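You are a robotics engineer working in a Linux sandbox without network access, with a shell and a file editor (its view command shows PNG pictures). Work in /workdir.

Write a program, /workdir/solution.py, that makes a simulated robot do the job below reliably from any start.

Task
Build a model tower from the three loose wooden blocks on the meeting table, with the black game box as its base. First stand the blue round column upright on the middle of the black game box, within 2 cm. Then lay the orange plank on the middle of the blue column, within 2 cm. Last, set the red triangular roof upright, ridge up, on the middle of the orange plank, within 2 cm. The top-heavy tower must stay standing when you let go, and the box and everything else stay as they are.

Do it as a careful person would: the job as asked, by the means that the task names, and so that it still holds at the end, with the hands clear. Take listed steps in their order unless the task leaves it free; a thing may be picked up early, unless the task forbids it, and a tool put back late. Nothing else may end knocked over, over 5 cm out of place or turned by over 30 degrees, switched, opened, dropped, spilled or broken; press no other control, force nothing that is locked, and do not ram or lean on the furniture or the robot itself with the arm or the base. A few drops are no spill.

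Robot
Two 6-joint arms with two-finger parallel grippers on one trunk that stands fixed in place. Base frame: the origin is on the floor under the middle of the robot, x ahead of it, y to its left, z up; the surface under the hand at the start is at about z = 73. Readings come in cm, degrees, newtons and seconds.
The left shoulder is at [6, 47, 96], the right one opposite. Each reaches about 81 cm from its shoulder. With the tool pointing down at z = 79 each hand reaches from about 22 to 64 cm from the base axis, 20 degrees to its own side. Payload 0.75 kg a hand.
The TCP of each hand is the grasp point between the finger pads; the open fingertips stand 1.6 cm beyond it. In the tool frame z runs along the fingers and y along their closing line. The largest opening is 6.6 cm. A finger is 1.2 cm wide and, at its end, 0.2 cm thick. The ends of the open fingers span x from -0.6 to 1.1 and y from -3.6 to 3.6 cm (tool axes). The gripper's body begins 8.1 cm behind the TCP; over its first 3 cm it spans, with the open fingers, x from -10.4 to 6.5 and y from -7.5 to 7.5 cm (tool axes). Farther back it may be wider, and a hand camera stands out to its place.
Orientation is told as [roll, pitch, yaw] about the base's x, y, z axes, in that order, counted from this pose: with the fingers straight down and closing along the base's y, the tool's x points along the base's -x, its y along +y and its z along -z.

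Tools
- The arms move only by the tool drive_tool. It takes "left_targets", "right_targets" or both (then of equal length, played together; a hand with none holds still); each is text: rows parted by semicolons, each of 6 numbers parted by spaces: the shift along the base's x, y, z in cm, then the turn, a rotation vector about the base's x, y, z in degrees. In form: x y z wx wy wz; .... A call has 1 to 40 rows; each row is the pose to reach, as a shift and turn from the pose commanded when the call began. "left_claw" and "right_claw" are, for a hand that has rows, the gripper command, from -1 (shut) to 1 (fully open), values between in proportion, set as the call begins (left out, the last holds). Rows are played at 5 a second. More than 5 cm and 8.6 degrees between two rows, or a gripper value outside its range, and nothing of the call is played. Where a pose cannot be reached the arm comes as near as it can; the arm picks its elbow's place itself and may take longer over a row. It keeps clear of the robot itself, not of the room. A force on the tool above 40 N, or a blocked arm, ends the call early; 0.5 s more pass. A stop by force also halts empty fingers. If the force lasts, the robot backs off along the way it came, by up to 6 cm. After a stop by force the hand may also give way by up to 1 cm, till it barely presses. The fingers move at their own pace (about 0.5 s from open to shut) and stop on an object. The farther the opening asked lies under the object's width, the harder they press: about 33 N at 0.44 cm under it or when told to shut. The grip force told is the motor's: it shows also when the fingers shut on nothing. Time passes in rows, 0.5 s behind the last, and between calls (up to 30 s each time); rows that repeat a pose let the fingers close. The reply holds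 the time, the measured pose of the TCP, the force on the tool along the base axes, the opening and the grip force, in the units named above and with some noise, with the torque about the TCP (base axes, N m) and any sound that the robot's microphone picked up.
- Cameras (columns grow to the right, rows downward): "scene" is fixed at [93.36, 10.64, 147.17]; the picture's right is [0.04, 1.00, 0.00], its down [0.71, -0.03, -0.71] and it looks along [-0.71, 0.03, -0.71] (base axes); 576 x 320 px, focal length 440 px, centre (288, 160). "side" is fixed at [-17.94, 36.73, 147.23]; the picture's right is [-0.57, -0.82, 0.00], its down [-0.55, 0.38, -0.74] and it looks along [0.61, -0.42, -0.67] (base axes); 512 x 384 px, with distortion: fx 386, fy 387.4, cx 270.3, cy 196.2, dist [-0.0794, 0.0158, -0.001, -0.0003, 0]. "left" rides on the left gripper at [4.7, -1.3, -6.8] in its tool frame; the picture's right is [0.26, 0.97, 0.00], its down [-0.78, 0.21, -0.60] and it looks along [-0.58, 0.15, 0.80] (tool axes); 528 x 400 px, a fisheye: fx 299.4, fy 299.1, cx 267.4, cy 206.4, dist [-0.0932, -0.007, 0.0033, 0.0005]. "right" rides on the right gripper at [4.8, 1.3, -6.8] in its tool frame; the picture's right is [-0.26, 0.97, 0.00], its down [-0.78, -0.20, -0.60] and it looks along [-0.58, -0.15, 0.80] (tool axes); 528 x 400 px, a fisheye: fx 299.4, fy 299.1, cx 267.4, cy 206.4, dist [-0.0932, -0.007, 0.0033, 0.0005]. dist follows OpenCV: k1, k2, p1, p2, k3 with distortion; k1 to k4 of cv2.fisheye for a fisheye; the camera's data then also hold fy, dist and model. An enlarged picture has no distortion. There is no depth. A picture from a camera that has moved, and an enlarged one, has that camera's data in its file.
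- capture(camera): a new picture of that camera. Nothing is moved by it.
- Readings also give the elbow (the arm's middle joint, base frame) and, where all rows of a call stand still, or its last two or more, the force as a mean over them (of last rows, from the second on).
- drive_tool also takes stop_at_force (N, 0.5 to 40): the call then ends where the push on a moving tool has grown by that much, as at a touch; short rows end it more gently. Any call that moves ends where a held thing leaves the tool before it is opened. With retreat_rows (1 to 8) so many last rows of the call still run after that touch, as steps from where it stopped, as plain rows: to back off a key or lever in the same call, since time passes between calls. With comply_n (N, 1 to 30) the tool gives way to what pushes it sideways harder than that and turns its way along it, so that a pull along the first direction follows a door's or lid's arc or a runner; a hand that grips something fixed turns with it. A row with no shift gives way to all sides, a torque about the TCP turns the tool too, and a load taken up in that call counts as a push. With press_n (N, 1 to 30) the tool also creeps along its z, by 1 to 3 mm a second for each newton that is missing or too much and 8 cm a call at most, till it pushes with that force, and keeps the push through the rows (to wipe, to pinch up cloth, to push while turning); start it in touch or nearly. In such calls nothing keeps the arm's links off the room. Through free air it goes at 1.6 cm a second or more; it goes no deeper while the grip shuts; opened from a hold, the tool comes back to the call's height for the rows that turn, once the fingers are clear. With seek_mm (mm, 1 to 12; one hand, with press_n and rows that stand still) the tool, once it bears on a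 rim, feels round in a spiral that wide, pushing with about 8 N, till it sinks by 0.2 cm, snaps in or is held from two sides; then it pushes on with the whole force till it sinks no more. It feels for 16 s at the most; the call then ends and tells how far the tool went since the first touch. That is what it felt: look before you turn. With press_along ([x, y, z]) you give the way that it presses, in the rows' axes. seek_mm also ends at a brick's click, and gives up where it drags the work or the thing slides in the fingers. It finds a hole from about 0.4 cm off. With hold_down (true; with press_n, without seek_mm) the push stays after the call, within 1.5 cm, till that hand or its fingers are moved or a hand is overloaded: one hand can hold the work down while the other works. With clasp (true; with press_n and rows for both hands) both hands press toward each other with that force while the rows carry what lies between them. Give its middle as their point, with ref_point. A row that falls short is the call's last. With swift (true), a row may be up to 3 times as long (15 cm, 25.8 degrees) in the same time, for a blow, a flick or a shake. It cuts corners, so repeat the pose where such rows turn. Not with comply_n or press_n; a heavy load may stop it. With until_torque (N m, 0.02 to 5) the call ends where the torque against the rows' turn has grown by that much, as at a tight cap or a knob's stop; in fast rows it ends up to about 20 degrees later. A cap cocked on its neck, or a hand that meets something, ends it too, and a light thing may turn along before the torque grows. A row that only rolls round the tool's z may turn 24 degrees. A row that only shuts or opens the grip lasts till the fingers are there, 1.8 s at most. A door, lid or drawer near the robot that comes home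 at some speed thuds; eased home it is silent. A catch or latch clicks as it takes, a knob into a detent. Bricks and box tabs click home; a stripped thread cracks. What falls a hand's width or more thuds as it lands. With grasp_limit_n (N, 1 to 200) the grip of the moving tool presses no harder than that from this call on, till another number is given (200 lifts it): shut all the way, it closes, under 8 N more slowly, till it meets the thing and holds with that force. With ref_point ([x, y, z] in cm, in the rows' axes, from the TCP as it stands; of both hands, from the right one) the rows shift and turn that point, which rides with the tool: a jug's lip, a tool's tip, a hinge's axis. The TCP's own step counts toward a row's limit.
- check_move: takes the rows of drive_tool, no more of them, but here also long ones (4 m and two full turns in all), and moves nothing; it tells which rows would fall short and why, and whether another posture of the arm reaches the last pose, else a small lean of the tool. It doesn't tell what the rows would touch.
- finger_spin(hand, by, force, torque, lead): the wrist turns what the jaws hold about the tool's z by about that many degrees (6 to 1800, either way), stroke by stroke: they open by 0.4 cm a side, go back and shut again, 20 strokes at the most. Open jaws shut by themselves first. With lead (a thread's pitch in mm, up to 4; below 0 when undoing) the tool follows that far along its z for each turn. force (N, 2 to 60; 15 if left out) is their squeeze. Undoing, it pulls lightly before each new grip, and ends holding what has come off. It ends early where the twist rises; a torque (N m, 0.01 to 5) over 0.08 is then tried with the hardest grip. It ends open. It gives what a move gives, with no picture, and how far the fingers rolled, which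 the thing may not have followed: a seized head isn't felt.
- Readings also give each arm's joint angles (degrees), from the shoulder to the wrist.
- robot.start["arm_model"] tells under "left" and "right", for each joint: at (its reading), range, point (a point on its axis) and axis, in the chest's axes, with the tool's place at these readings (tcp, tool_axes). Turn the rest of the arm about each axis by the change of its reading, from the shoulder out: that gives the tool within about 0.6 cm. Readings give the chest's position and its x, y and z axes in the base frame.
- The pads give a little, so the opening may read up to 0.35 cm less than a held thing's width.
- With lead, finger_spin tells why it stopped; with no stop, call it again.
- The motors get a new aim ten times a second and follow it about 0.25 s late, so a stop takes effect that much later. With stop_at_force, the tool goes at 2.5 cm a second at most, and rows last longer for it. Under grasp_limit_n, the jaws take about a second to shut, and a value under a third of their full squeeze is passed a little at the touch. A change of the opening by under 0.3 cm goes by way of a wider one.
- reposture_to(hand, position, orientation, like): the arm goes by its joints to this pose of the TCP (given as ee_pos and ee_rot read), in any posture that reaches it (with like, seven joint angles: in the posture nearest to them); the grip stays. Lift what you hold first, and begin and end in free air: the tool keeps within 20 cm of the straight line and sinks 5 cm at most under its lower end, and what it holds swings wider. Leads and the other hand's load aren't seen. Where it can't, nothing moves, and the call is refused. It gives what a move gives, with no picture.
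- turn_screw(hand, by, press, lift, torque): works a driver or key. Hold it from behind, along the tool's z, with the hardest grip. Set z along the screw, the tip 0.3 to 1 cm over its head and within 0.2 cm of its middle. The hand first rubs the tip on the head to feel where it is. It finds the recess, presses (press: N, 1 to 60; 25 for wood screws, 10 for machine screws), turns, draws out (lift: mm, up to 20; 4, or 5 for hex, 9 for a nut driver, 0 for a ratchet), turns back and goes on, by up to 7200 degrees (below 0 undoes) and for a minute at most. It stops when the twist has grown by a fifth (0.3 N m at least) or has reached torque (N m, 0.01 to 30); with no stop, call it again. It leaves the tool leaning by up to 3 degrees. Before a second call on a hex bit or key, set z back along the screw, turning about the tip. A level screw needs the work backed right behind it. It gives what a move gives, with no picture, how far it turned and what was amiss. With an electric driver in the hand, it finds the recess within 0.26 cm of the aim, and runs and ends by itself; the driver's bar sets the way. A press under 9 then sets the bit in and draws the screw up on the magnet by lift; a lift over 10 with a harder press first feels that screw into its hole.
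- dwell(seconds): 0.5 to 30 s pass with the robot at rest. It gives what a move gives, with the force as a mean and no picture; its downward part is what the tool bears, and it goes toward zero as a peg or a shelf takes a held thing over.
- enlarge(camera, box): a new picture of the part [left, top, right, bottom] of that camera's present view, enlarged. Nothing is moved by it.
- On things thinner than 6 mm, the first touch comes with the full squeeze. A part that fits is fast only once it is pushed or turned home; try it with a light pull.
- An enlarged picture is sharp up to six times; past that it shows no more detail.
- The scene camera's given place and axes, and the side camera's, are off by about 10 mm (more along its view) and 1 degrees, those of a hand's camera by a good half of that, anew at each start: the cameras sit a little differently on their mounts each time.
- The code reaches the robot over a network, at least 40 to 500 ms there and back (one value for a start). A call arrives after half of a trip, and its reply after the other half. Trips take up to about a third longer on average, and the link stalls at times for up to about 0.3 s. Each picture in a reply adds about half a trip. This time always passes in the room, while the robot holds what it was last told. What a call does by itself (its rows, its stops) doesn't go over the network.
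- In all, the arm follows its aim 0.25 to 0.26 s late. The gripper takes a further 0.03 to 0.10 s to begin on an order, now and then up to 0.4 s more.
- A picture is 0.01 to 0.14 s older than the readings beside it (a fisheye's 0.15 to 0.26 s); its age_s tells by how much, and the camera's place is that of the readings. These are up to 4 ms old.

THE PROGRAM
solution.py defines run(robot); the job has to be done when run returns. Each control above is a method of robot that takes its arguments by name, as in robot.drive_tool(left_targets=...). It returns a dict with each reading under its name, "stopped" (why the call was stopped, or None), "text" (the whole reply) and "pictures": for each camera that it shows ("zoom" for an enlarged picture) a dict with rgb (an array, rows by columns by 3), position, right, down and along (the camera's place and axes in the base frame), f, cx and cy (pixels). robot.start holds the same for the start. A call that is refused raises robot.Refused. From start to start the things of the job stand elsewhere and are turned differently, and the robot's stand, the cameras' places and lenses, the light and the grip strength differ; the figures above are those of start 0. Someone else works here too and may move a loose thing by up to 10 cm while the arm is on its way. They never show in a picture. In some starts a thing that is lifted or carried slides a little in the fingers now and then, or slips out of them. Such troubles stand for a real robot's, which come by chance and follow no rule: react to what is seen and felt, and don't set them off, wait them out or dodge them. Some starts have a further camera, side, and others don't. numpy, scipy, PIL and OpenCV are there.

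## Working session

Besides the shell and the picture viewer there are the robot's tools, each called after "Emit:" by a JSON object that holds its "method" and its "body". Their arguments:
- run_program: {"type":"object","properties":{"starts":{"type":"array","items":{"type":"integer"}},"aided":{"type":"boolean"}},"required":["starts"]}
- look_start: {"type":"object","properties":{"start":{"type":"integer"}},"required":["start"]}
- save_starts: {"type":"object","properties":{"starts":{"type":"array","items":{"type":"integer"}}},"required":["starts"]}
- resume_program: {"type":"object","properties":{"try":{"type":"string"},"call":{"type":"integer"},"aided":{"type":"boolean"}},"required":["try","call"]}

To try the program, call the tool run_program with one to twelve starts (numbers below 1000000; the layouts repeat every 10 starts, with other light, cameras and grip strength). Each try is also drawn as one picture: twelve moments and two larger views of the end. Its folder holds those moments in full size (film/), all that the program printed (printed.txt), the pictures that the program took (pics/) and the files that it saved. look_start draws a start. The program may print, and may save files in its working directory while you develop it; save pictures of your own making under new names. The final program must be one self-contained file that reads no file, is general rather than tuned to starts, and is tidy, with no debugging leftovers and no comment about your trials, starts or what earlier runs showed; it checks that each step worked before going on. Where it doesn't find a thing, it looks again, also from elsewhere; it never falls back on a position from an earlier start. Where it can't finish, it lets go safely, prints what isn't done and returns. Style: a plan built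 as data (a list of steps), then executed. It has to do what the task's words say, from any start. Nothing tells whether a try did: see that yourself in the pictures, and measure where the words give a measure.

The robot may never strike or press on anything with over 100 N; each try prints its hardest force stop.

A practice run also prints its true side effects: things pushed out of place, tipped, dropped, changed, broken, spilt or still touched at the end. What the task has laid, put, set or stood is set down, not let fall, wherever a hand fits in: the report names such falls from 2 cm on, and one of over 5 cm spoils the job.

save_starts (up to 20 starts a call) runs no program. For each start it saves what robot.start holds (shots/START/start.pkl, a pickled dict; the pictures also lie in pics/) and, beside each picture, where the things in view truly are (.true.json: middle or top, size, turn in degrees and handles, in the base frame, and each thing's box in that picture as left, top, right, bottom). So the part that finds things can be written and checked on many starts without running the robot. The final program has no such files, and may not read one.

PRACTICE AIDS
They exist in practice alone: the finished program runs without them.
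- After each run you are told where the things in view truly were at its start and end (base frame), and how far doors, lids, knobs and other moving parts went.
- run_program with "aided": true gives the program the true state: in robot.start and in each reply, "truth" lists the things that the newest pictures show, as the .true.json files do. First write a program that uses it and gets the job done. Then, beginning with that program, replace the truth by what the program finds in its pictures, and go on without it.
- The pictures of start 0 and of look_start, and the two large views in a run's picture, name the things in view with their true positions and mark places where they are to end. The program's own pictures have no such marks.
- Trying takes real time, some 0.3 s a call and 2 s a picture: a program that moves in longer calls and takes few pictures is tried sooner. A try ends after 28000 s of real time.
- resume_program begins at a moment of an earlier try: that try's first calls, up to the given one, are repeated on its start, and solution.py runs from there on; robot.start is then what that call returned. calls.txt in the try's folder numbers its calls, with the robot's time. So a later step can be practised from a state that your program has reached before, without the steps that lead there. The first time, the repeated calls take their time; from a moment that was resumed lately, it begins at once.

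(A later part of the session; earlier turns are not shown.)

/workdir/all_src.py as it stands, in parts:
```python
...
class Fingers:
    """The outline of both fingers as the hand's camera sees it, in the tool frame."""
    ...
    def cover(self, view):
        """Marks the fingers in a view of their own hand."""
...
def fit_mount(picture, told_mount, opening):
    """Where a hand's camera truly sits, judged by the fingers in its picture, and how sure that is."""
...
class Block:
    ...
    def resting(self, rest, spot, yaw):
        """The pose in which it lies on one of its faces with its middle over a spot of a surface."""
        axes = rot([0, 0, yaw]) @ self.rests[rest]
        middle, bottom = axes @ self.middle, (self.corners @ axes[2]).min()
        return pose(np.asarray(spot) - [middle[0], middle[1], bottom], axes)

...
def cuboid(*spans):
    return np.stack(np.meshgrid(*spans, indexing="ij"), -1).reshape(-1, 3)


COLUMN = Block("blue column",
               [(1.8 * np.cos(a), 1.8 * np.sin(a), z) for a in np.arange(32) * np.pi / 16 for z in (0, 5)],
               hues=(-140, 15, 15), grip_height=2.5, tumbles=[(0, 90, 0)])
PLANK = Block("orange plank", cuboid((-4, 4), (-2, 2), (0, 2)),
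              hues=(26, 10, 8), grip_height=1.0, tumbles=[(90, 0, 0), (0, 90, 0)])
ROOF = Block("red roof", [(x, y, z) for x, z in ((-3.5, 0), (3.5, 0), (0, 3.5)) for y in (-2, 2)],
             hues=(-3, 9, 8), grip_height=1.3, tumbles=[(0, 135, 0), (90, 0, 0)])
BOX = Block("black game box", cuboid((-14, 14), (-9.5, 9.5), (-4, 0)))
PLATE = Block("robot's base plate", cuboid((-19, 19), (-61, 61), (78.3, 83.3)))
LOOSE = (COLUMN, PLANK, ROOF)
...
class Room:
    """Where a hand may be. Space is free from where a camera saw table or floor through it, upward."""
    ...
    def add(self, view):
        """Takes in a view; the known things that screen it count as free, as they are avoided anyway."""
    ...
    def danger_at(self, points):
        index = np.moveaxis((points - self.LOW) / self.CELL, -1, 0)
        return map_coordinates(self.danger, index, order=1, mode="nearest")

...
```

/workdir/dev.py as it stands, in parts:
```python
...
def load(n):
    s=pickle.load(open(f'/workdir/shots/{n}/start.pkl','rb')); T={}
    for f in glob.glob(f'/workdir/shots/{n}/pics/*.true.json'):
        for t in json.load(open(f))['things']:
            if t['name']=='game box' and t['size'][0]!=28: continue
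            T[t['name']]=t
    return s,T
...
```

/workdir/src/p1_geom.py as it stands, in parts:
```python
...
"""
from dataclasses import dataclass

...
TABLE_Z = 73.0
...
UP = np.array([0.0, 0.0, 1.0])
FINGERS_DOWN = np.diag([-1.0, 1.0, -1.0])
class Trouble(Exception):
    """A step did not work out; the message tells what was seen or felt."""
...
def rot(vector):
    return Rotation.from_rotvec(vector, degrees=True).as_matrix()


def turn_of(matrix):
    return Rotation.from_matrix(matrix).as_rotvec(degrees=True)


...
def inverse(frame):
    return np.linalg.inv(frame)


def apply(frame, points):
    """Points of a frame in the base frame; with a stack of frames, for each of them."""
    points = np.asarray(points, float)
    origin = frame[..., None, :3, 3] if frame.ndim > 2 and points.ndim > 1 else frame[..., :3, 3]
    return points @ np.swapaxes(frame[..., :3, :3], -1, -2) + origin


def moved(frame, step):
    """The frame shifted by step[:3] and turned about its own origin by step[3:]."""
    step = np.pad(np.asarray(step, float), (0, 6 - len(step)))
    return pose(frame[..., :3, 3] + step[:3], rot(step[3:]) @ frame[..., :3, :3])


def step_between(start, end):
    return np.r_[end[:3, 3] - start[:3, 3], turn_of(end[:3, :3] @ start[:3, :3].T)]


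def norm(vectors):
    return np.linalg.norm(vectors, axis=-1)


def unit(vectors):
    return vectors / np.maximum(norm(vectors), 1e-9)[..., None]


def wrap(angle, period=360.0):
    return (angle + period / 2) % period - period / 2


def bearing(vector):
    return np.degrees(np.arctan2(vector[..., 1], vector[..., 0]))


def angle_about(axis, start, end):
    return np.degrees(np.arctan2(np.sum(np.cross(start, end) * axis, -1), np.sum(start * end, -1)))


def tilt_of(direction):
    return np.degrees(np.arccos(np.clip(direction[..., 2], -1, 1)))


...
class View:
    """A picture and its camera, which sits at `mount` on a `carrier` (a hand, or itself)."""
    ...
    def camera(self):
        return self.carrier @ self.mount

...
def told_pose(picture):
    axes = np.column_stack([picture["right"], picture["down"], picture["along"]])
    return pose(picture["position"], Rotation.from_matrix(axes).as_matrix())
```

View /workdir/view/a.png

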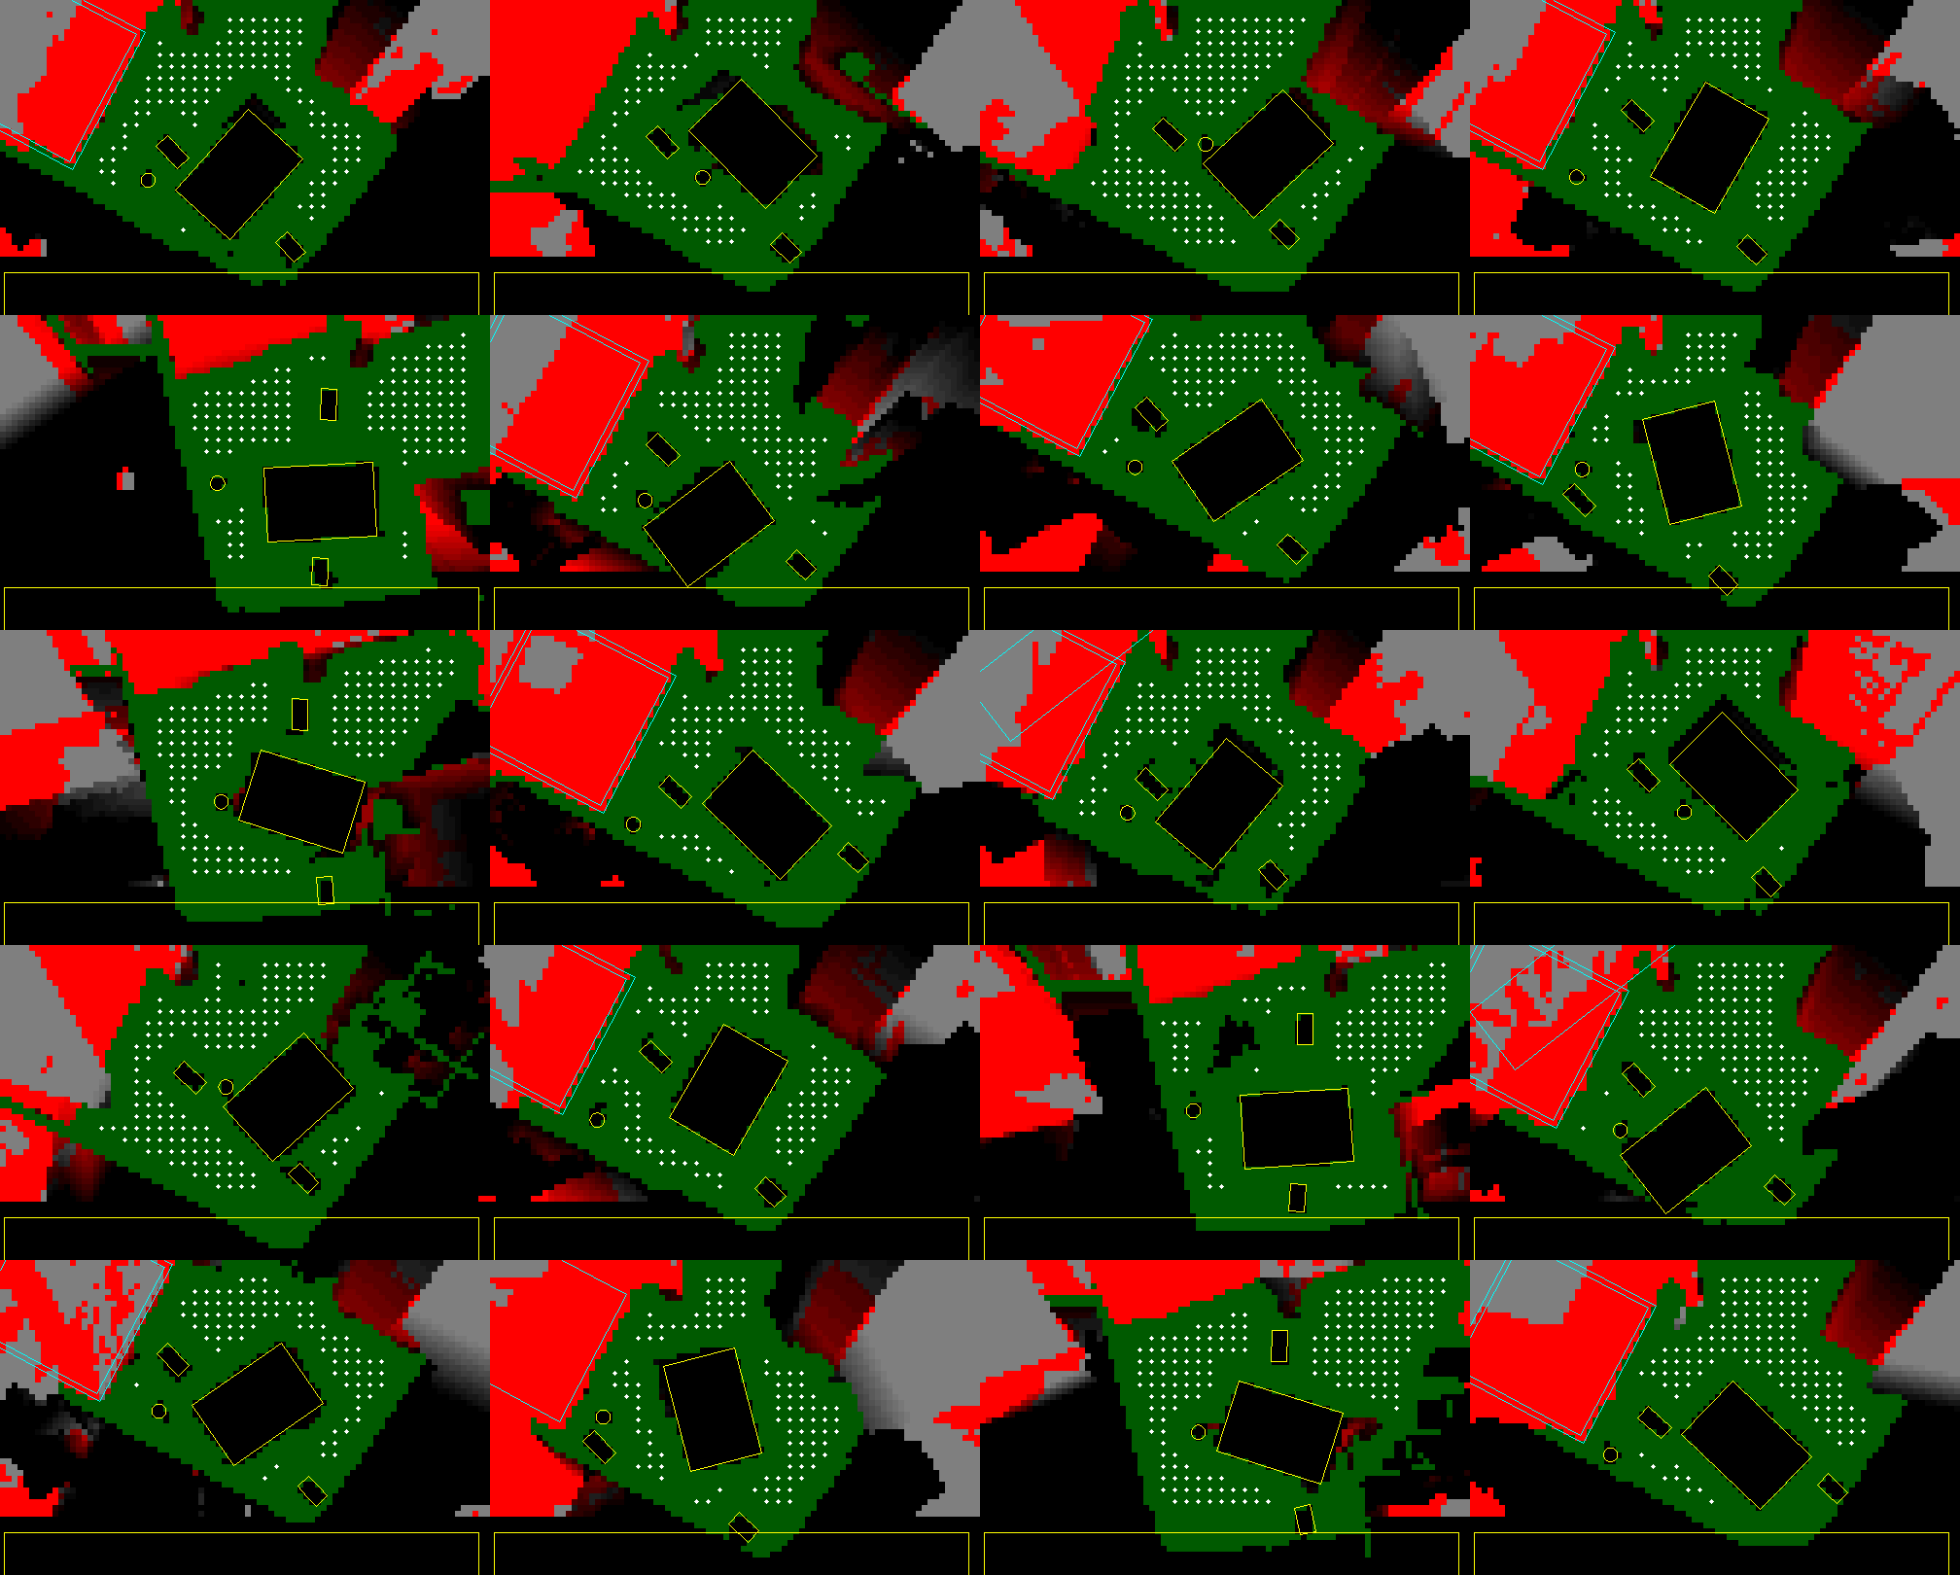

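```bash
cd /workdir && cat > src/p6_arm.py <<'E'
# ---------------------------------------------------------------- the arms

PINCH = np.array([0.35, 0.0, 1.1])      # where the fingertips grip, in the tool frame
WRIST = np.array([0.0, 0.0, -20.0])
ARM_LENGTH = 60.6                       # from the shoulder to the wrist
FULLY_OPEN = 6.6
SAG = 2.0                               # how far the tool trails below its command when it rises
HAND_BODY = np.vstack([cuboid((-3.5, 0, 3.5), np.linspace(-7.5, 7.5, 6), (-12, -8.1)),
                       cuboid((-10.4, -7), (-3, 0, 3), (-14, -11, -8.1)),
                       cuboid((3.5, 6.2), (-3, 0, 3), (-10, -6.7)),
                       cuboid((-3.5, 3.5), (-3.5, 0, 3.5), (-23, -19, -15.5))])
FINGER_BODY = np.array([[-0.14, 0.3, 1.63], [0.87, 0.3, 1.63], [-1.0, 0.3, -0.7], [1.3, 1.3, -0.7],
                        [-1.8, 0.5, -3.0], [1.8, 2.3, -3.0], [-3.0, 0.8, -5.5], [3.0, 3.1, -5.5]])


def posture(shoulder, poses):
    """For poses of a tool: the arm's stretch, the wrist's three angles and points of the forearm."""
    wrist, fingers = apply(poses, WRIST), poses[..., :3, 2]
    line, stretch = unit(wrist - shoulder), norm(wrist - shoulder)
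    level = unit(np.cross(UP, line))
    bend = np.arccos(np.minimum(stretch / ARM_LENGTH, 1))[..., None]
    forearm = line * np.cos(bend) + np.cross(level, line) * np.sin(bend)
    hinge = unit(np.cross(forearm, fingers))
    angles = (angle_about(forearm, level, hinge), angle_about(hinge, forearm, fingers),
              angle_about(fingers, hinge, poses[..., :3, 1]))
    points = [wrist - back * forearm + 3 * (side * level - UP) for back in (5, 10, 15) for side in (-1, 1)]
    return stretch, angles, np.stack(points, -2)


def hand_pose(pinch, yaw, lean):
    """The tool's pose with the fingertips at a point, facing `yaw` and leaning forward by `lean`."""
    return pose(pinch, rot([0, 0, yaw]) @ rot([0, -lean, 0]) @ FINGERS_DOWN) @ pose(-PINCH)


def blend(start, end, shares, anchor=PINCH, spin=0.0):
    """Poses between two poses; the anchor goes straight, and `spin` adds a full turn either way."""
    yaw = wrap(bearing(end[:3, 1]) - bearing(start[:3, 1])) + spin
    rest = turn_of(rot([0, 0, -yaw]) @ end[:3, :3] @ start[:3, :3].T)
    shares = np.asarray(shares, float)[:, None]
    axes = rot(shares * yaw * UP) @ rot(shares * rest) @ start[:3, :3]
    return pose((1 - shares) * apply(start, anchor) + shares * apply(end, anchor), axes) @ pose(-anchor)


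def paced(path, stride, turn):
    """The path in even steps, no longer than `stride` cm and `turn` degrees."""
    steps = np.array([step_between(*pair) for pair in zip(path, path[1:])])
    ticks = np.r_[0, np.cumsum(np.maximum(norm(steps[:, :3]) / stride, norm(steps[:, 3:]) / turn) + 1e-6)]
    count = int(np.ceil(ticks[-1]))
    places = np.interp(np.linspace(0, ticks[-1], count + 1), ticks, np.arange(len(path)))
    starts = np.minimum(places.astype(int), len(steps) - 1)
    return np.array([moved(path[start], steps[start] * (place - start)) for start, place in zip(starts, places)])


class Hand:
    """One arm with its gripper and camera. Its poses are true ones, as far as pictures have told."""

    def __init__(self, robot, side):
        self.robot, self.side = robot, side
        self.sign = 1 if side == "left" else -1
        self.shoulder = np.array([6.0, 47.0 * self.sign, 96.0])
        self.roll = 0.0                 # of the true tool against its reading, about its own z
        self.offset = np.zeros(6)       # the remaining shift and turn against its reading
        self.lead = np.zeros(6)         # of the command against the reading
        self.load = None                # the block that it holds
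        self.hold = None                # that block's pose in the tool frame
        self.parked = False
        self._read(robot.start)
        self.mount = None
        self.mounts = []                # the camera's place as judged from pictures of the open fingers

    @property
    def pose(self):
        return moved(self.reading @ pose(axes=rot(self.roll * UP)), self.offset)

    def learn(self, true_pose):
        """Takes in where a picture has shown the tool to be."""
        self.roll += step_between(self.pose, true_pose)[3:] @ self.reading[:3, 2]
        self.offset = step_between(self.reading @ pose(axes=rot(self.roll * UP)), true_pose)

    def calibrate(self, picture):
        told = inverse(self.reading) @ told_pose(picture)
        mount, support = fit_mount(picture, told, self.opening)
        self.mounts.append((step_between(told, mount), support ** 8))
        steps, weights = zip(*self.mounts)
        self.mount = moved(told, np.average(steps, 0, np.add(weights, 1e-6)))

    def capture(self):
        self._read(self.robot.dwell(seconds=0.5))
        return self.robot.capture(camera=self.side)["pictures"][self.side]

    def view(self, picture):
        view = View(picture, self.pose, self.mount)
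        Fingers(self.opening).cover(view)
        return view

    def follow(self, path):
        """Moves along a path through free air, and comes to rest on or a little above its end."""
        path = paced(path, *((1.6, 5.0) if self.load else (2.5, 7.0)))[1:]
        start = moved(self.reading, self.lead)
        shares = np.linspace(1, 0, len(path) + 1)[1:]
        leads = np.outer(shares, self.lead * [1, 1, 0, 1, 1, 1]) + [0, 0, SAG, 0, 0, 0]
        commands = [moved(self._as_read(frame), lead) for frame, lead in zip(path, leads)]
        for first in range(0, len(commands), 24):
            batch = commands[first:first + 24]
            self._drive([step_between(start, command) for command in batch])
            start = batch[-1]
            if norm(self.reading[:3, 3] - start[:3, 3]) > 5:
                raise Trouble(f"the {self.side} arm fell short of its path")

    def ease(self, goal, stride=1.0, tolerance=0.15, tries=3):
        """Closes in on a pose in short steps, each corrected by the readings."""
        count = int(np.ceil(norm(apply(goal, PINCH) - apply(self.pose, PINCH)) / stride + 1e-6))
        for index, stage in enumerate(blend(self.pose, goal, np.minimum(np.arange(count + tries) + 1, count) / count)):
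            miss = step_between(self.reading, self._as_read(stage))
            if index >= count and norm(miss[:3]) < tolerance and norm(miss[3:]) < 1.2:
                break
            if norm(miss[:3]) > stride + 5:
                raise Trouble(f"the {self.side} arm does not follow")
            rows = int(max(norm(miss[:3]) / 1.0, norm(miss[3:]) / 3.0)) + 1
            self._drive([miss * (row + 1) / rows for row in range(rows)])

    def shut(self):
        self._drive(np.zeros((5, 6)), claw=-1)

    def release(self):
        self.load = self.hold = None
        self._drive(np.zeros((4, 6)), claw=1)

    def _as_read(self, true_pose):
        return moved(true_pose, -self.offset) @ pose(axes=rot(-self.roll * UP))

    def _drive(self, rows, claw=None):
        command = moved(moved(self.reading, self.lead), rows[-1])
        order = {f"{self.side}_targets": "; ".join(" ".join(f"{value:.3f}" for value in row) for row in rows)}
        if claw is not None:
            order[f"{self.side}_claw"] = claw
        self.parked = False
        try:
            reply = self.robot.drive_tool(**order)
        except self.robot.Refused as refusal:
            raise Trouble(f"a move was refused: {refusal}") from refusal
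        self._read(reply)
        self.lead = np.clip(step_between(self.reading, command), [-1.2, -1.2, -1, -4, -4, -4], [1.2, 1.2, 3, 4, 4, 4])
        if reply["stopped"]:
            self.lead = np.zeros(6)
            raise Trouble(f"the {self.side} arm was stopped: {reply['stopped']}")
        if self.load and self.opening < 1.5:
            raise Trouble(f"the {self.load.name} is no longer between the fingers")

    def _read(self, reply):
        turn = Rotation.from_euler("xyz", reply[f"{self.side}_ee_rot"], degrees=True).as_matrix()
        self.reading = pose(reply[f"{self.side}_ee_pos"], turn @ FINGERS_DOWN)
        self.opening = float(reply[f"{self.side}_grip_width"])


E
cat > src/p7_plan.py <<'E'
# ---------------------------------------------------------------- choosing grips and paths

UNFIT = 100.0                           # the cost of anything that can't be done
STAND_OFF = pose([1.5, 0, -8.0])        # from a grip to where the hand looks at it, in the tool frame
HOVER = 4.0                             # how high over its place a block is first held


def excess(value, fine, limit, weight):
    """A cost that grows from nothing at `fine` to `weight` at `limit`, past which it is unfit."""
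    share = np.maximum((value - fine) / (limit - fine), 0)
    return weight * share ** 2 + UNFIT * (share > 1)


@dataclass
class Leg:
    """One carry: a hand takes a block with a grip (the tool in the block's frame) and puts it down."""
    hand: Hand
    block: Block
    grip: np.ndarray
    spot: np.ndarray            # a pose on the table to put it down in; None for the tower
    cost: float


class Planner:
    """Weighs poses of a hand by the arm's reach and by their distance from things."""

    def __init__(self, hands, poses, room):
        self.hands, self.poses, self.room = hands, poses, room

    def cost(self, hand, tools, aside=None, loaded=False):
        """The cost of each pose of the tool. `aside` is a block that the fingers are meant to reach."""
        stretch, (roll, pitch, twist), forearm = posture(hand.shoulder, tools)
        cost = (excess(stretch, 53.5, 58.5, 3) + excess(stretch, 32, 26, 2) + excess(abs(roll), 45, 100, 2)
                + excess(pitch, 30, 14, 2) + excess(pitch, 105, 120, 2) + excess(abs(twist), 40, 168, 0.8))
        chosen = cost < 3 * UNFIT if loaded is None else cost < UNFIT
        tools = tools[chosen]
        fingers = FINGER_BODY + [0, FULLY_OPEN / 2, 0]
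        fingers = apply(tools, np.vstack([fingers, fingers * [1, -1, 1]]))
        body = apply(tools, HAND_BODY)
        extra = excess(self._gap(body, aside), 3.5, 0.8, 2) + excess(self._gap(fingers, aside), 1.5, 0.1, 1.2)
        extra += 12 * self.room.danger_at(np.concatenate([fingers, body], -2)).max(-1) ** 1.5
        extra += 3 * self.room.danger_at(forearm[chosen]).max(-1) ** 1.5
        cost[chosen] += extra
        return cost

    def _gap(self, points, aside=None):
        gap = points[..., 2].min(-1) - TABLE_Z
        for block, frame in self.poses.items():
            if block is not aside:
                gap = np.minimum(gap, block.gap(frame, points).min(-1))
        return gap

    def approach_cost(self, hand, tools, block, putting):
        """The cost of taking a block at each pose of the tool, or of putting it down there."""
        cost = np.full(tools.shape[:-2], 3 * UNFIT)
        lean = tilt_of(-tools[..., :3, 2])
        possible = (lean < 56) & (abs(tools[..., 2, 1]) < 0.2)
        tools = tools[possible]
        stages = [tools, tools @ STAND_OFF] + [moved(tools, HOVER * UP)] * putting
        costs = np.array([self.cost(hand, stage, block) for stage in stages])
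        cost[possible] = 0.6 * costs[0] + 0.4 * costs.max(0) + 0.6 * (lean[possible] / 45) ** 4
        return cost

    def places(self, block, base):
        """The poses of a block on the middle of its base, and the cost of each."""
        middle = apply(self.poses[base], [0, 0, base.height])
        yaws = np.arange(0, 360, 10.0)
        frames = pose(middle, rot(np.outer(yaws + bearing(self.poses[base][:3, 0]), UP)))
        cost = 2.5 * np.sin(np.radians(yaws)) ** 2 * (base is PLANK)
        if block is not ROOF:
            upside_down = pose(block.height * UP, rot([0, 180, 0]))
            frames, cost = np.concatenate([frames, frames @ upside_down]), np.tile(cost, 2)
        return frames, cost

    @staticmethod
    def grips(block):
        """Grips across the block's width at every lean, and their costs. A skew one is a last resort."""
        skews = [0] if block.round else [0, -12, 12, -22, 22, -32, 32]
        choices = [(skew, lean) for skew in skews for lean in np.arange(-180, 180, 7.5) if skew == 0 or abs(lean) < 56]
        grips = np.array([hand_pose(block.grip_height * UP, skew, lean) for skew, lean in choices])
        return grips, np.array([0.4 * (skew != 0) + abs(skew) / 9 for skew, _ in choices])

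    def next_leg(self, block, base):
        """The carry to the tower; or to a spot of the table, where that makes the rest much easier.

        With no base, it is the carry to the handiest spot of the table.
        """
        grips, grip_cost = self.grips(block)
        sources = block.alike(self.poses[block])
        takes = [self.approach_cost(hand, sources[:, None] @ grips, block, False) + grip_cost for hand in self.hands]
        puts = np.zeros((len(self.hands), len(grips)))
        if base:
            frames, frame_cost = self.places(block, base)
            puts = np.array([(self.approach_cost(hand, frames[:, None] @ grips, block, True)
                              + frame_cost[:, None]).min(0) for hand in self.hands])

        def best_leg(onward, spot):
            costs = np.array(takes) + onward[:, None]
            side, source, grip = np.unravel_index(np.argmin(costs), costs.shape)
            return Leg(self.hands[side], block, inverse(self.poses[block]) @ sources[source] @ grips[grip],
                       spot, costs.min())

        legs = [best_leg(puts, None)] if base else []
        if not legs or legs[0].cost > RELAY_COST + 1:
            for spot in self._table_poses(block):
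                alike = block.alike(spot)[:, None] @ grips
                there = np.array([self.approach_cost(hand, alike, block, True).min(0) for hand in self.hands])
                legs.append(best_leg(there + (there + grip_cost + puts).min() + RELAY_COST, spot))
        leg = min(legs, key=lambda leg: leg.cost, default=None)
        if leg is None or leg.cost >= UNFIT:
            raise Trouble(f"neither hand can get at the {block.name} and take it to its place")
        return leg

    def _table_poses(self, block):
        others = {other: frame for other, frame in self.poses.items() if other is not block}
        spots = self.room.spots(others)
        reach = np.max([norm(spots - hand.shoulder) for hand in self.hands], 0)
        spots = spots[np.argsort(reach + 0.3 * norm(spots - self.poses[block][:3, 3]))[:60:2]]
        return [block.resting(0, spot, yaw) for spot in spots for yaw in ([0] if block.round else range(0, 180, 30))]

    def best_place(self, hand, frames, frame_cost=0.0):
        """Of the poses for the block in the hand, the handiest; None if none can be reached."""
        tools = frames @ inverse(hand.hold)
        yaw = wrap(bearing(tools[:, :3, 1]) - bearing(hand.pose[:3, 1]))
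        cost = self.approach_cost(hand, tools, hand.load, True) + frame_cost + 0.3 * abs(yaw) / 180
        return frames[np.argmin(cost)] if cost.min() < UNFIT else None

    def route(self, hand, goal):
        """The best path to a pose: up, across at some height, straight or in a bow, and down."""
        start = hand.pose
        shares = np.linspace(0, 1, 25)
        side = np.cross(UP, unit(goal[:3, 3] - start[:3, 3]))
        lowest = min(apply(start, PINCH)[2], apply(goal, PINCH)[2])
        paths = []
        for spin, anchor, bow, height in product((0, 360, -360), (PINCH, WRIST), (0, -7, 7, -14, 14),
                                                 np.arange(lowest, 104, 2.5)):
            across = blend(start, goal, shares, anchor, spin)
            across[:, :3, 3] += bow * np.outer(np.sin(np.pi * shares), side)
            across[:, 2, 3] += np.maximum(0, height - apply(across, PINCH)[:, 2])
            across = self._within_reach(hand, across)
            paths.append(np.concatenate([blend(start, across[0], [0, 0.33, 0.67]), across,
                                         blend(across[-1], goal, [0.33, 0.67, 1])]))
        paths = np.array(paths)
        twist = posture(hand.shoulder, paths)[1][2]
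        paths = paths[np.abs(np.diff(twist)).max(-1) <= max(60, np.abs(np.diff(twist)).max(-1).min())]
        cost = self.cost(hand, paths)
        tips = apply(paths, np.vstack([PINCH + [0, 3.5, 0.5], PINCH + [0, -3.5, 0.5]]))
        if hand.load:
            tips = apply(paths @ hand.hold, hand.load.corners[::7 if hand.load.round else 1])
            cost += 12 * self.room.danger_at(tips).max(-1) ** 1.5
        cost += excess(self._gap(tips), 3.5, -0.5, 8)
        length = norm(np.diff(apply(paths, [PINCH, WRIST]), axis=1)).sum((1, 2))
        total = cost.mean(-1) + 0.3 * cost[:, 3:-3].max(-1) + 0.012 * length
        best = np.argmin(total)
        self.last_route = cost[best], total[best]
        return paths[best]

    @staticmethod
    def _within_reach(hand, tools):
        line = apply(tools, WRIST) - hand.shoulder
        pulled = tools.copy()
        pulled[:, :2, 3] -= np.maximum(0, norm(line) - 58.0)[:, None] * unit(line[:, :2])
        return pulled


RELAY_COST = 4.0


E
sed -i 's/^from dataclasses import dataclass/from dataclasses import dataclass\nfrom itertools import product/' src/p1_geom.py
cat > t_plan.py <<'E'
from dev import *
import time
class FakeRobot:
    def __init__(s,st): s.start=st
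rooms={**pickle.load(open('rooms0.pkl','rb')),**pickle.load(open('rooms20.pkl','rb'))}
NB={b.name:b for b in (*LOOSE,BOX,PLATE)}
def desc(h,t):
    st,an,_=posture(h.shoulder,t); yaw=bearing(t[:3,1])-90; lean=np.degrees(np.arcsin(t[:3,2]@rot([0,0,yaw])[:,0]))
    return f'yaw {wrap(yaw):.0f} lean {lean:.0f} d {st:.1f} q {np.round(an)}'
for n in map(int,sys.argv[1:]):
    s,T=load(n); R=Room(); R.free,R.taken,R.wood,R.danger,P=rooms[n]; P={NB[k]:v for k,v in P.items()}
    hands=[Hand(FakeRobot(s),h) for h in('left','right')]
    pl=Planner(hands,P,R); print('start',n)
    for h in hands: h.reading=hand_pose([25,38*h.sign,101],-55*h.sign,0)
    for b,base in((COLUMN,BOX),(PLANK,COLUMN),(ROOF,PLANK)):
        for i in range(3):
            t=time.time()
            try: leg=pl.next_leg(b,base)
            except Trouble as e: print('   TROUBLE',e); P[b]=pl.places(b,base)[0][0]; break
            h=leg.hand; tool=P[b]@leg.grip; t1=time.time()-t
            skew=wrap(bearing(leg.grip[:3,1])-90,180) if not b.round else 0
            r=pl.route(h,tool@STAND_OFF); c1=pl.last_route; h.reading=moved(tool,3*UP); h.load=b; h.hold=inverse(leg.grip); del P[b]
            f=pl.best_place(h,*pl.places(b,base)) if leg.spot is None else pl.best_place(h,b.alike(leg.spot))
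            put=f@leg.grip
            r2=pl.route(h,moved(put,HOVER*UP)); c2=pl.last_route
            print(f'  {b.name[-6:]} {h.side[0]} cost {leg.cost:.1f} skew {skew:.0f} take: {desc(h,tool)} | put: {desc(h,put)}',
                  '' if leg.spot is None else f'RELAY {leg.spot[:2,3]}', f'rel {wrap(bearing(f[:3,0])-bearing(P[base][:3,0]),180):.0f}' if b is ROOF else '',
                  f'| routes {c1[0].max():.1f} {c2[0].max():.1f} z {apply(r2,PINCH)[:,2].max():.0f} t {t1:.1f} {time.time()-t:.1f}',flush=True)
            P[b]=pose(apply(f,b.middle)-b.middle[2]*UP,rot([0,0,bearing(f[:3,0])])); h.load=None; h.reading=put@STAND_OFF
            if leg.spot is None: break
E
export OMP_NUM_THREADS=1 OPENBLAS_NUM_THREADS=1; python t_plan.py $(seq 0 9)
```

```text
start 0
  column l cost 0.2 skew 0 take: yaw -80 lean 22 d 38.7 q [-38.  31.  89.] | put: yaw -72 lean 22 d 53.0 q [-13.  44.  33.]   | routes 0.1 0.2 z 83 t 0.1 0.6
   plank l cost 1.6 skew 0 take: yaw 44 lean 15 d 52.0 q [ 18.  57. -93.] | put: yaw -52 lean 15 d 55.4 q [-1. 59.  2.]   | routes 0.1 0.8 z 87 t 0.3 0.7
  d roof r cost 3.8 skew 0 take: yaw 42 lean -22 d 47.8 q [ 6. 71. 12.] | put: yaw -92 lean -22 d 55.4 q [ 17.  59. 131.]  rel -40 | routes 0.0 1.5 z 89 t 0.2 0.6
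start 1
  column r cost 1.2 skew 0 take: yaw 30 lean 37 d 55.2 q [-35.  34.  55.] | put: yaw 15 lean 38 d 51.4 q [-39.  32.  62.]   | routes 0.0 0.5 z 83 t 0.1 0.5
   plank l cost 4.2 skew 0 take: yaw 44 lean 38 d 53.6 q [  43.   64. -111.] | put: yaw -45 lean 38 d 57.5 q [ 4. 38. -6.]   | routes 10.9 2.4 z 87 t 0.1 0.6
  d roof r cost 5.0 skew 12 take: yaw 57 lean -37 d 51.8 q [ 1. 90.  1.] | put: yaw 177 lean -37 d 54.1 q [ -39.   53. -105.]  rel 30 | routes 1.3 0.5 z 90 t 0.1 0.5
start 2
  column r cost 3.6 skew 0 take: yaw 50 lean 37 d 56.5 q [ 3. 28. -5.] | put: yaw 73 lean 38 d 46.2 q [ 52.  32. -84.]   | routes 0.6 2.9 z 83 t 0.1 0.5
   plank l cost 10.0 skew -12 take: yaw 34 lean 23 d 56.8 q [ 24.  64. -86.] | put: yaw -102 lean 22 d 48.8 q [-27.  39.  68.] RELAY [33.  0.]  | routes 0.9 1.6 z 82 t 3.9 4.4
   plank r cost 0.9 skew 0 take: yaw 90 lean 7 d 52.1 q [  5.  52. -34.] | put: yaw 43 lean 7 d 54.2 q [ 1. 64. -5.]   | routes 0.1 1.6 z 87 t 0.3 0.7
  d roof r cost 1.3 skew 0 take: yaw 46 lean -15 d 44.3 q [ 2. 60.  5.] | put: yaw -127 lean -15 d 51.4 q [  5.  54. 162.]  rel 10 | routes 0.0 0.7 z 90 t 0.2 0.6
start 3
  column l cost 0.8 skew 0 take: yaw 50 lean 30 d 37.1 q [  48.   42. -122.] | put: yaw -40 lean 30 d 54.7 q [  6.  37. -10.]   | routes 5.7 0.4 z 84 t 0.1 0.5
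   plank l cost 5.5 skew -22 take: yaw 24 lean 30 d 54.7 q [ 34.  50. -80.] | put: yaw -42 lean 30 d 54.9 q [ 3. 41. -6.]   | routes 0.1 0.5 z 87 t 3.3 3.7
  d roof l cost 2.3 skew 0 take: yaw -134 lean 38 d 55.6 q [-43.  58.  96.] | put: yaw -30 lean 38 d 53.2 q [ 21.  34. -33.]  rel -10 | routes 0.4 1.3 z 89 t 0.1 0.6
start 4
  column r cost 1.3 skew 0 take: yaw 40 lean 37 d 54.6 q [-23.  26.  34.] | put: yaw 103 lean 38 d 40.7 q [  52.   50. -119.]   | routes 0.5 0.3 z 83 t 0.1 0.6
   plank r cost 1.8 skew 0 take: yaw -1 lean 38 d 54.0 q [-37.  29.  56.] | put: yaw -17 lean 38 d 38.5 q [-54.  45. 109.]   | routes 0.3 0.2 z 87 t 0.4 0.8
  d roof r cost 1.6 skew 0 take: yaw 178 lean 23 d 36.6 q [  22.   51. -147.] | put: yaw -17 lean 22 d 41.2 q [-27.  48.  80.]  rel 0 | routes 1.1 4.4 z 90 t 0.3 0.8
start 5
  column l cost 0.0 skew 0 take: yaw -0 lean -0 d 43.6 q [ -0.  47. -35.] | put: yaw -3 lean 0 d 51.0 q [  0.  62. -51.]   | routes 0.6 0.1 z 83 t 0.1 0.5
   plank l cost 1.6 skew 0 take: yaw 46 lean 15 d 55.8 q [ 17.  64. -89.] | put: yaw -13 lean 15 d 47.4 q [ 14.  51. -54.]   | routes 0.7 0.9 z 87 t 0.4 0.9
  d roof r cost 3.9 skew 0 take: yaw 45 lean -22 d 43.1 q [ 4. 64.  7.] | put: yaw -163 lean -23 d 55.5 q [ -19.   62. -123.]  rel 30 | routes 0.0 1.3 z 89 t 0.4 0.8
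start 6
  column l cost 1.6 skew 0 take: yaw 40 lean 38 d 47.6 q [  48.   54. -115.] | put: yaw -45 lean 38 d 55.9 q [ 4. 30. -6.]   | routes 12.3 0.8 z 84 t 0.1 0.5
   plank l cost 7.3 skew -32 take: yaw 11 lean 38 d 55.4 q [ 42.  41. -74.] | put: yaw -47 lean 38 d 56.1 q [ 1. 34. -1.]   | routes 0.2 1.1 z 87 t 1.6 2.0
  d roof r cost 2.3 skew 0 take: yaw 46 lean -30 d 47.9 q [ 2. 78.  3.] | put: yaw -175 lean -30 d 55.3 q [ -26.   54. -123.]  rel 20 | routes 0.3 1.3 z 89 t 0.1 0.5
start 7
  column l cost 0.6 skew 0 take: yaw -80 lean -30 d 51.6 q [24. 76. 42.] | put: yaw 175 lean -30 d 53.4 q [ 30.  45. 118.]   | routes 4.1 0.8 z 83 t 0.1 0.5
   plank l cost 1.4 skew 0 take: yaw 44 lean 23 d 35.3 q [  42.   33. -112.] | put: yaw -35 lean 23 d 54.3 q [  4.  49. -11.]   | routes 0.6 0.4 z 87 t 0.2 0.6
  d roof l cost 5.2 skew -12 take: yaw -148 lean 30 d 50.5 q [-37.  57. 108.] | put: yaw -47 lean 30 d 52.0 q [-5. 38.  8.]  rel 0 | routes 0.2 106.6 z 100 t 3.5 4.0
start 8
  column r cost 1.8 skew 0 take: yaw 70 lean 30 d 55.6 q [ 16.  37. -30.] | put: yaw 73 lean 30 d 42.2 q [ 41.  30. -75.]   | routes 0.8 1.4 z 86 t 0.1 0.5
   plank r cost 6.2 skew 12 take: yaw 10 lean 37 d 57.7 q [-23.  34.  36.] | put: yaw 5 lean 37 d 40.8 q [-55.  31.  89.]   | routes 0.2 2.4 z 87 t 4.1 4.5
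  d roof r cost 1.6 skew 0 take: yaw -177 lean 22 d 35.5 q [  20.   51. -151.] | put: yaw -7 lean 22 d 46.2 q [-24.  50.  67.]  rel 0 | routes 0.6 7.6 z 90 t 0.3 0.8
start 9
  column l cost 1.1 skew 0 take: yaw 50 lean 38 d 40.3 q [  46.   56. -135.] | put: yaw -44 lean 38 d 54.3 q [ 21.  29. -32.]   | routes 3.5 0.5 z 83 t 0.1 0.6
   plank l cost 4.6 skew 0 take: yaw 46 lean 30 d 52.7 q [  34.   64. -112.] | put: yaw -54 lean 30 d 56.4 q [ 3. 44. -6.]   | routes 0.5 1.4 z 87 t 0.4 0.8
  d roof r cost 0.6 skew 0 take: yaw 46 lean -15 d 35.0 q [-4. 48. -8.] | put: yaw -54 lean -15 d 52.3 q [16. 70. 89.]  rel 0 | routes 0.0 0.1 z 90 t 0.3 0.7
```

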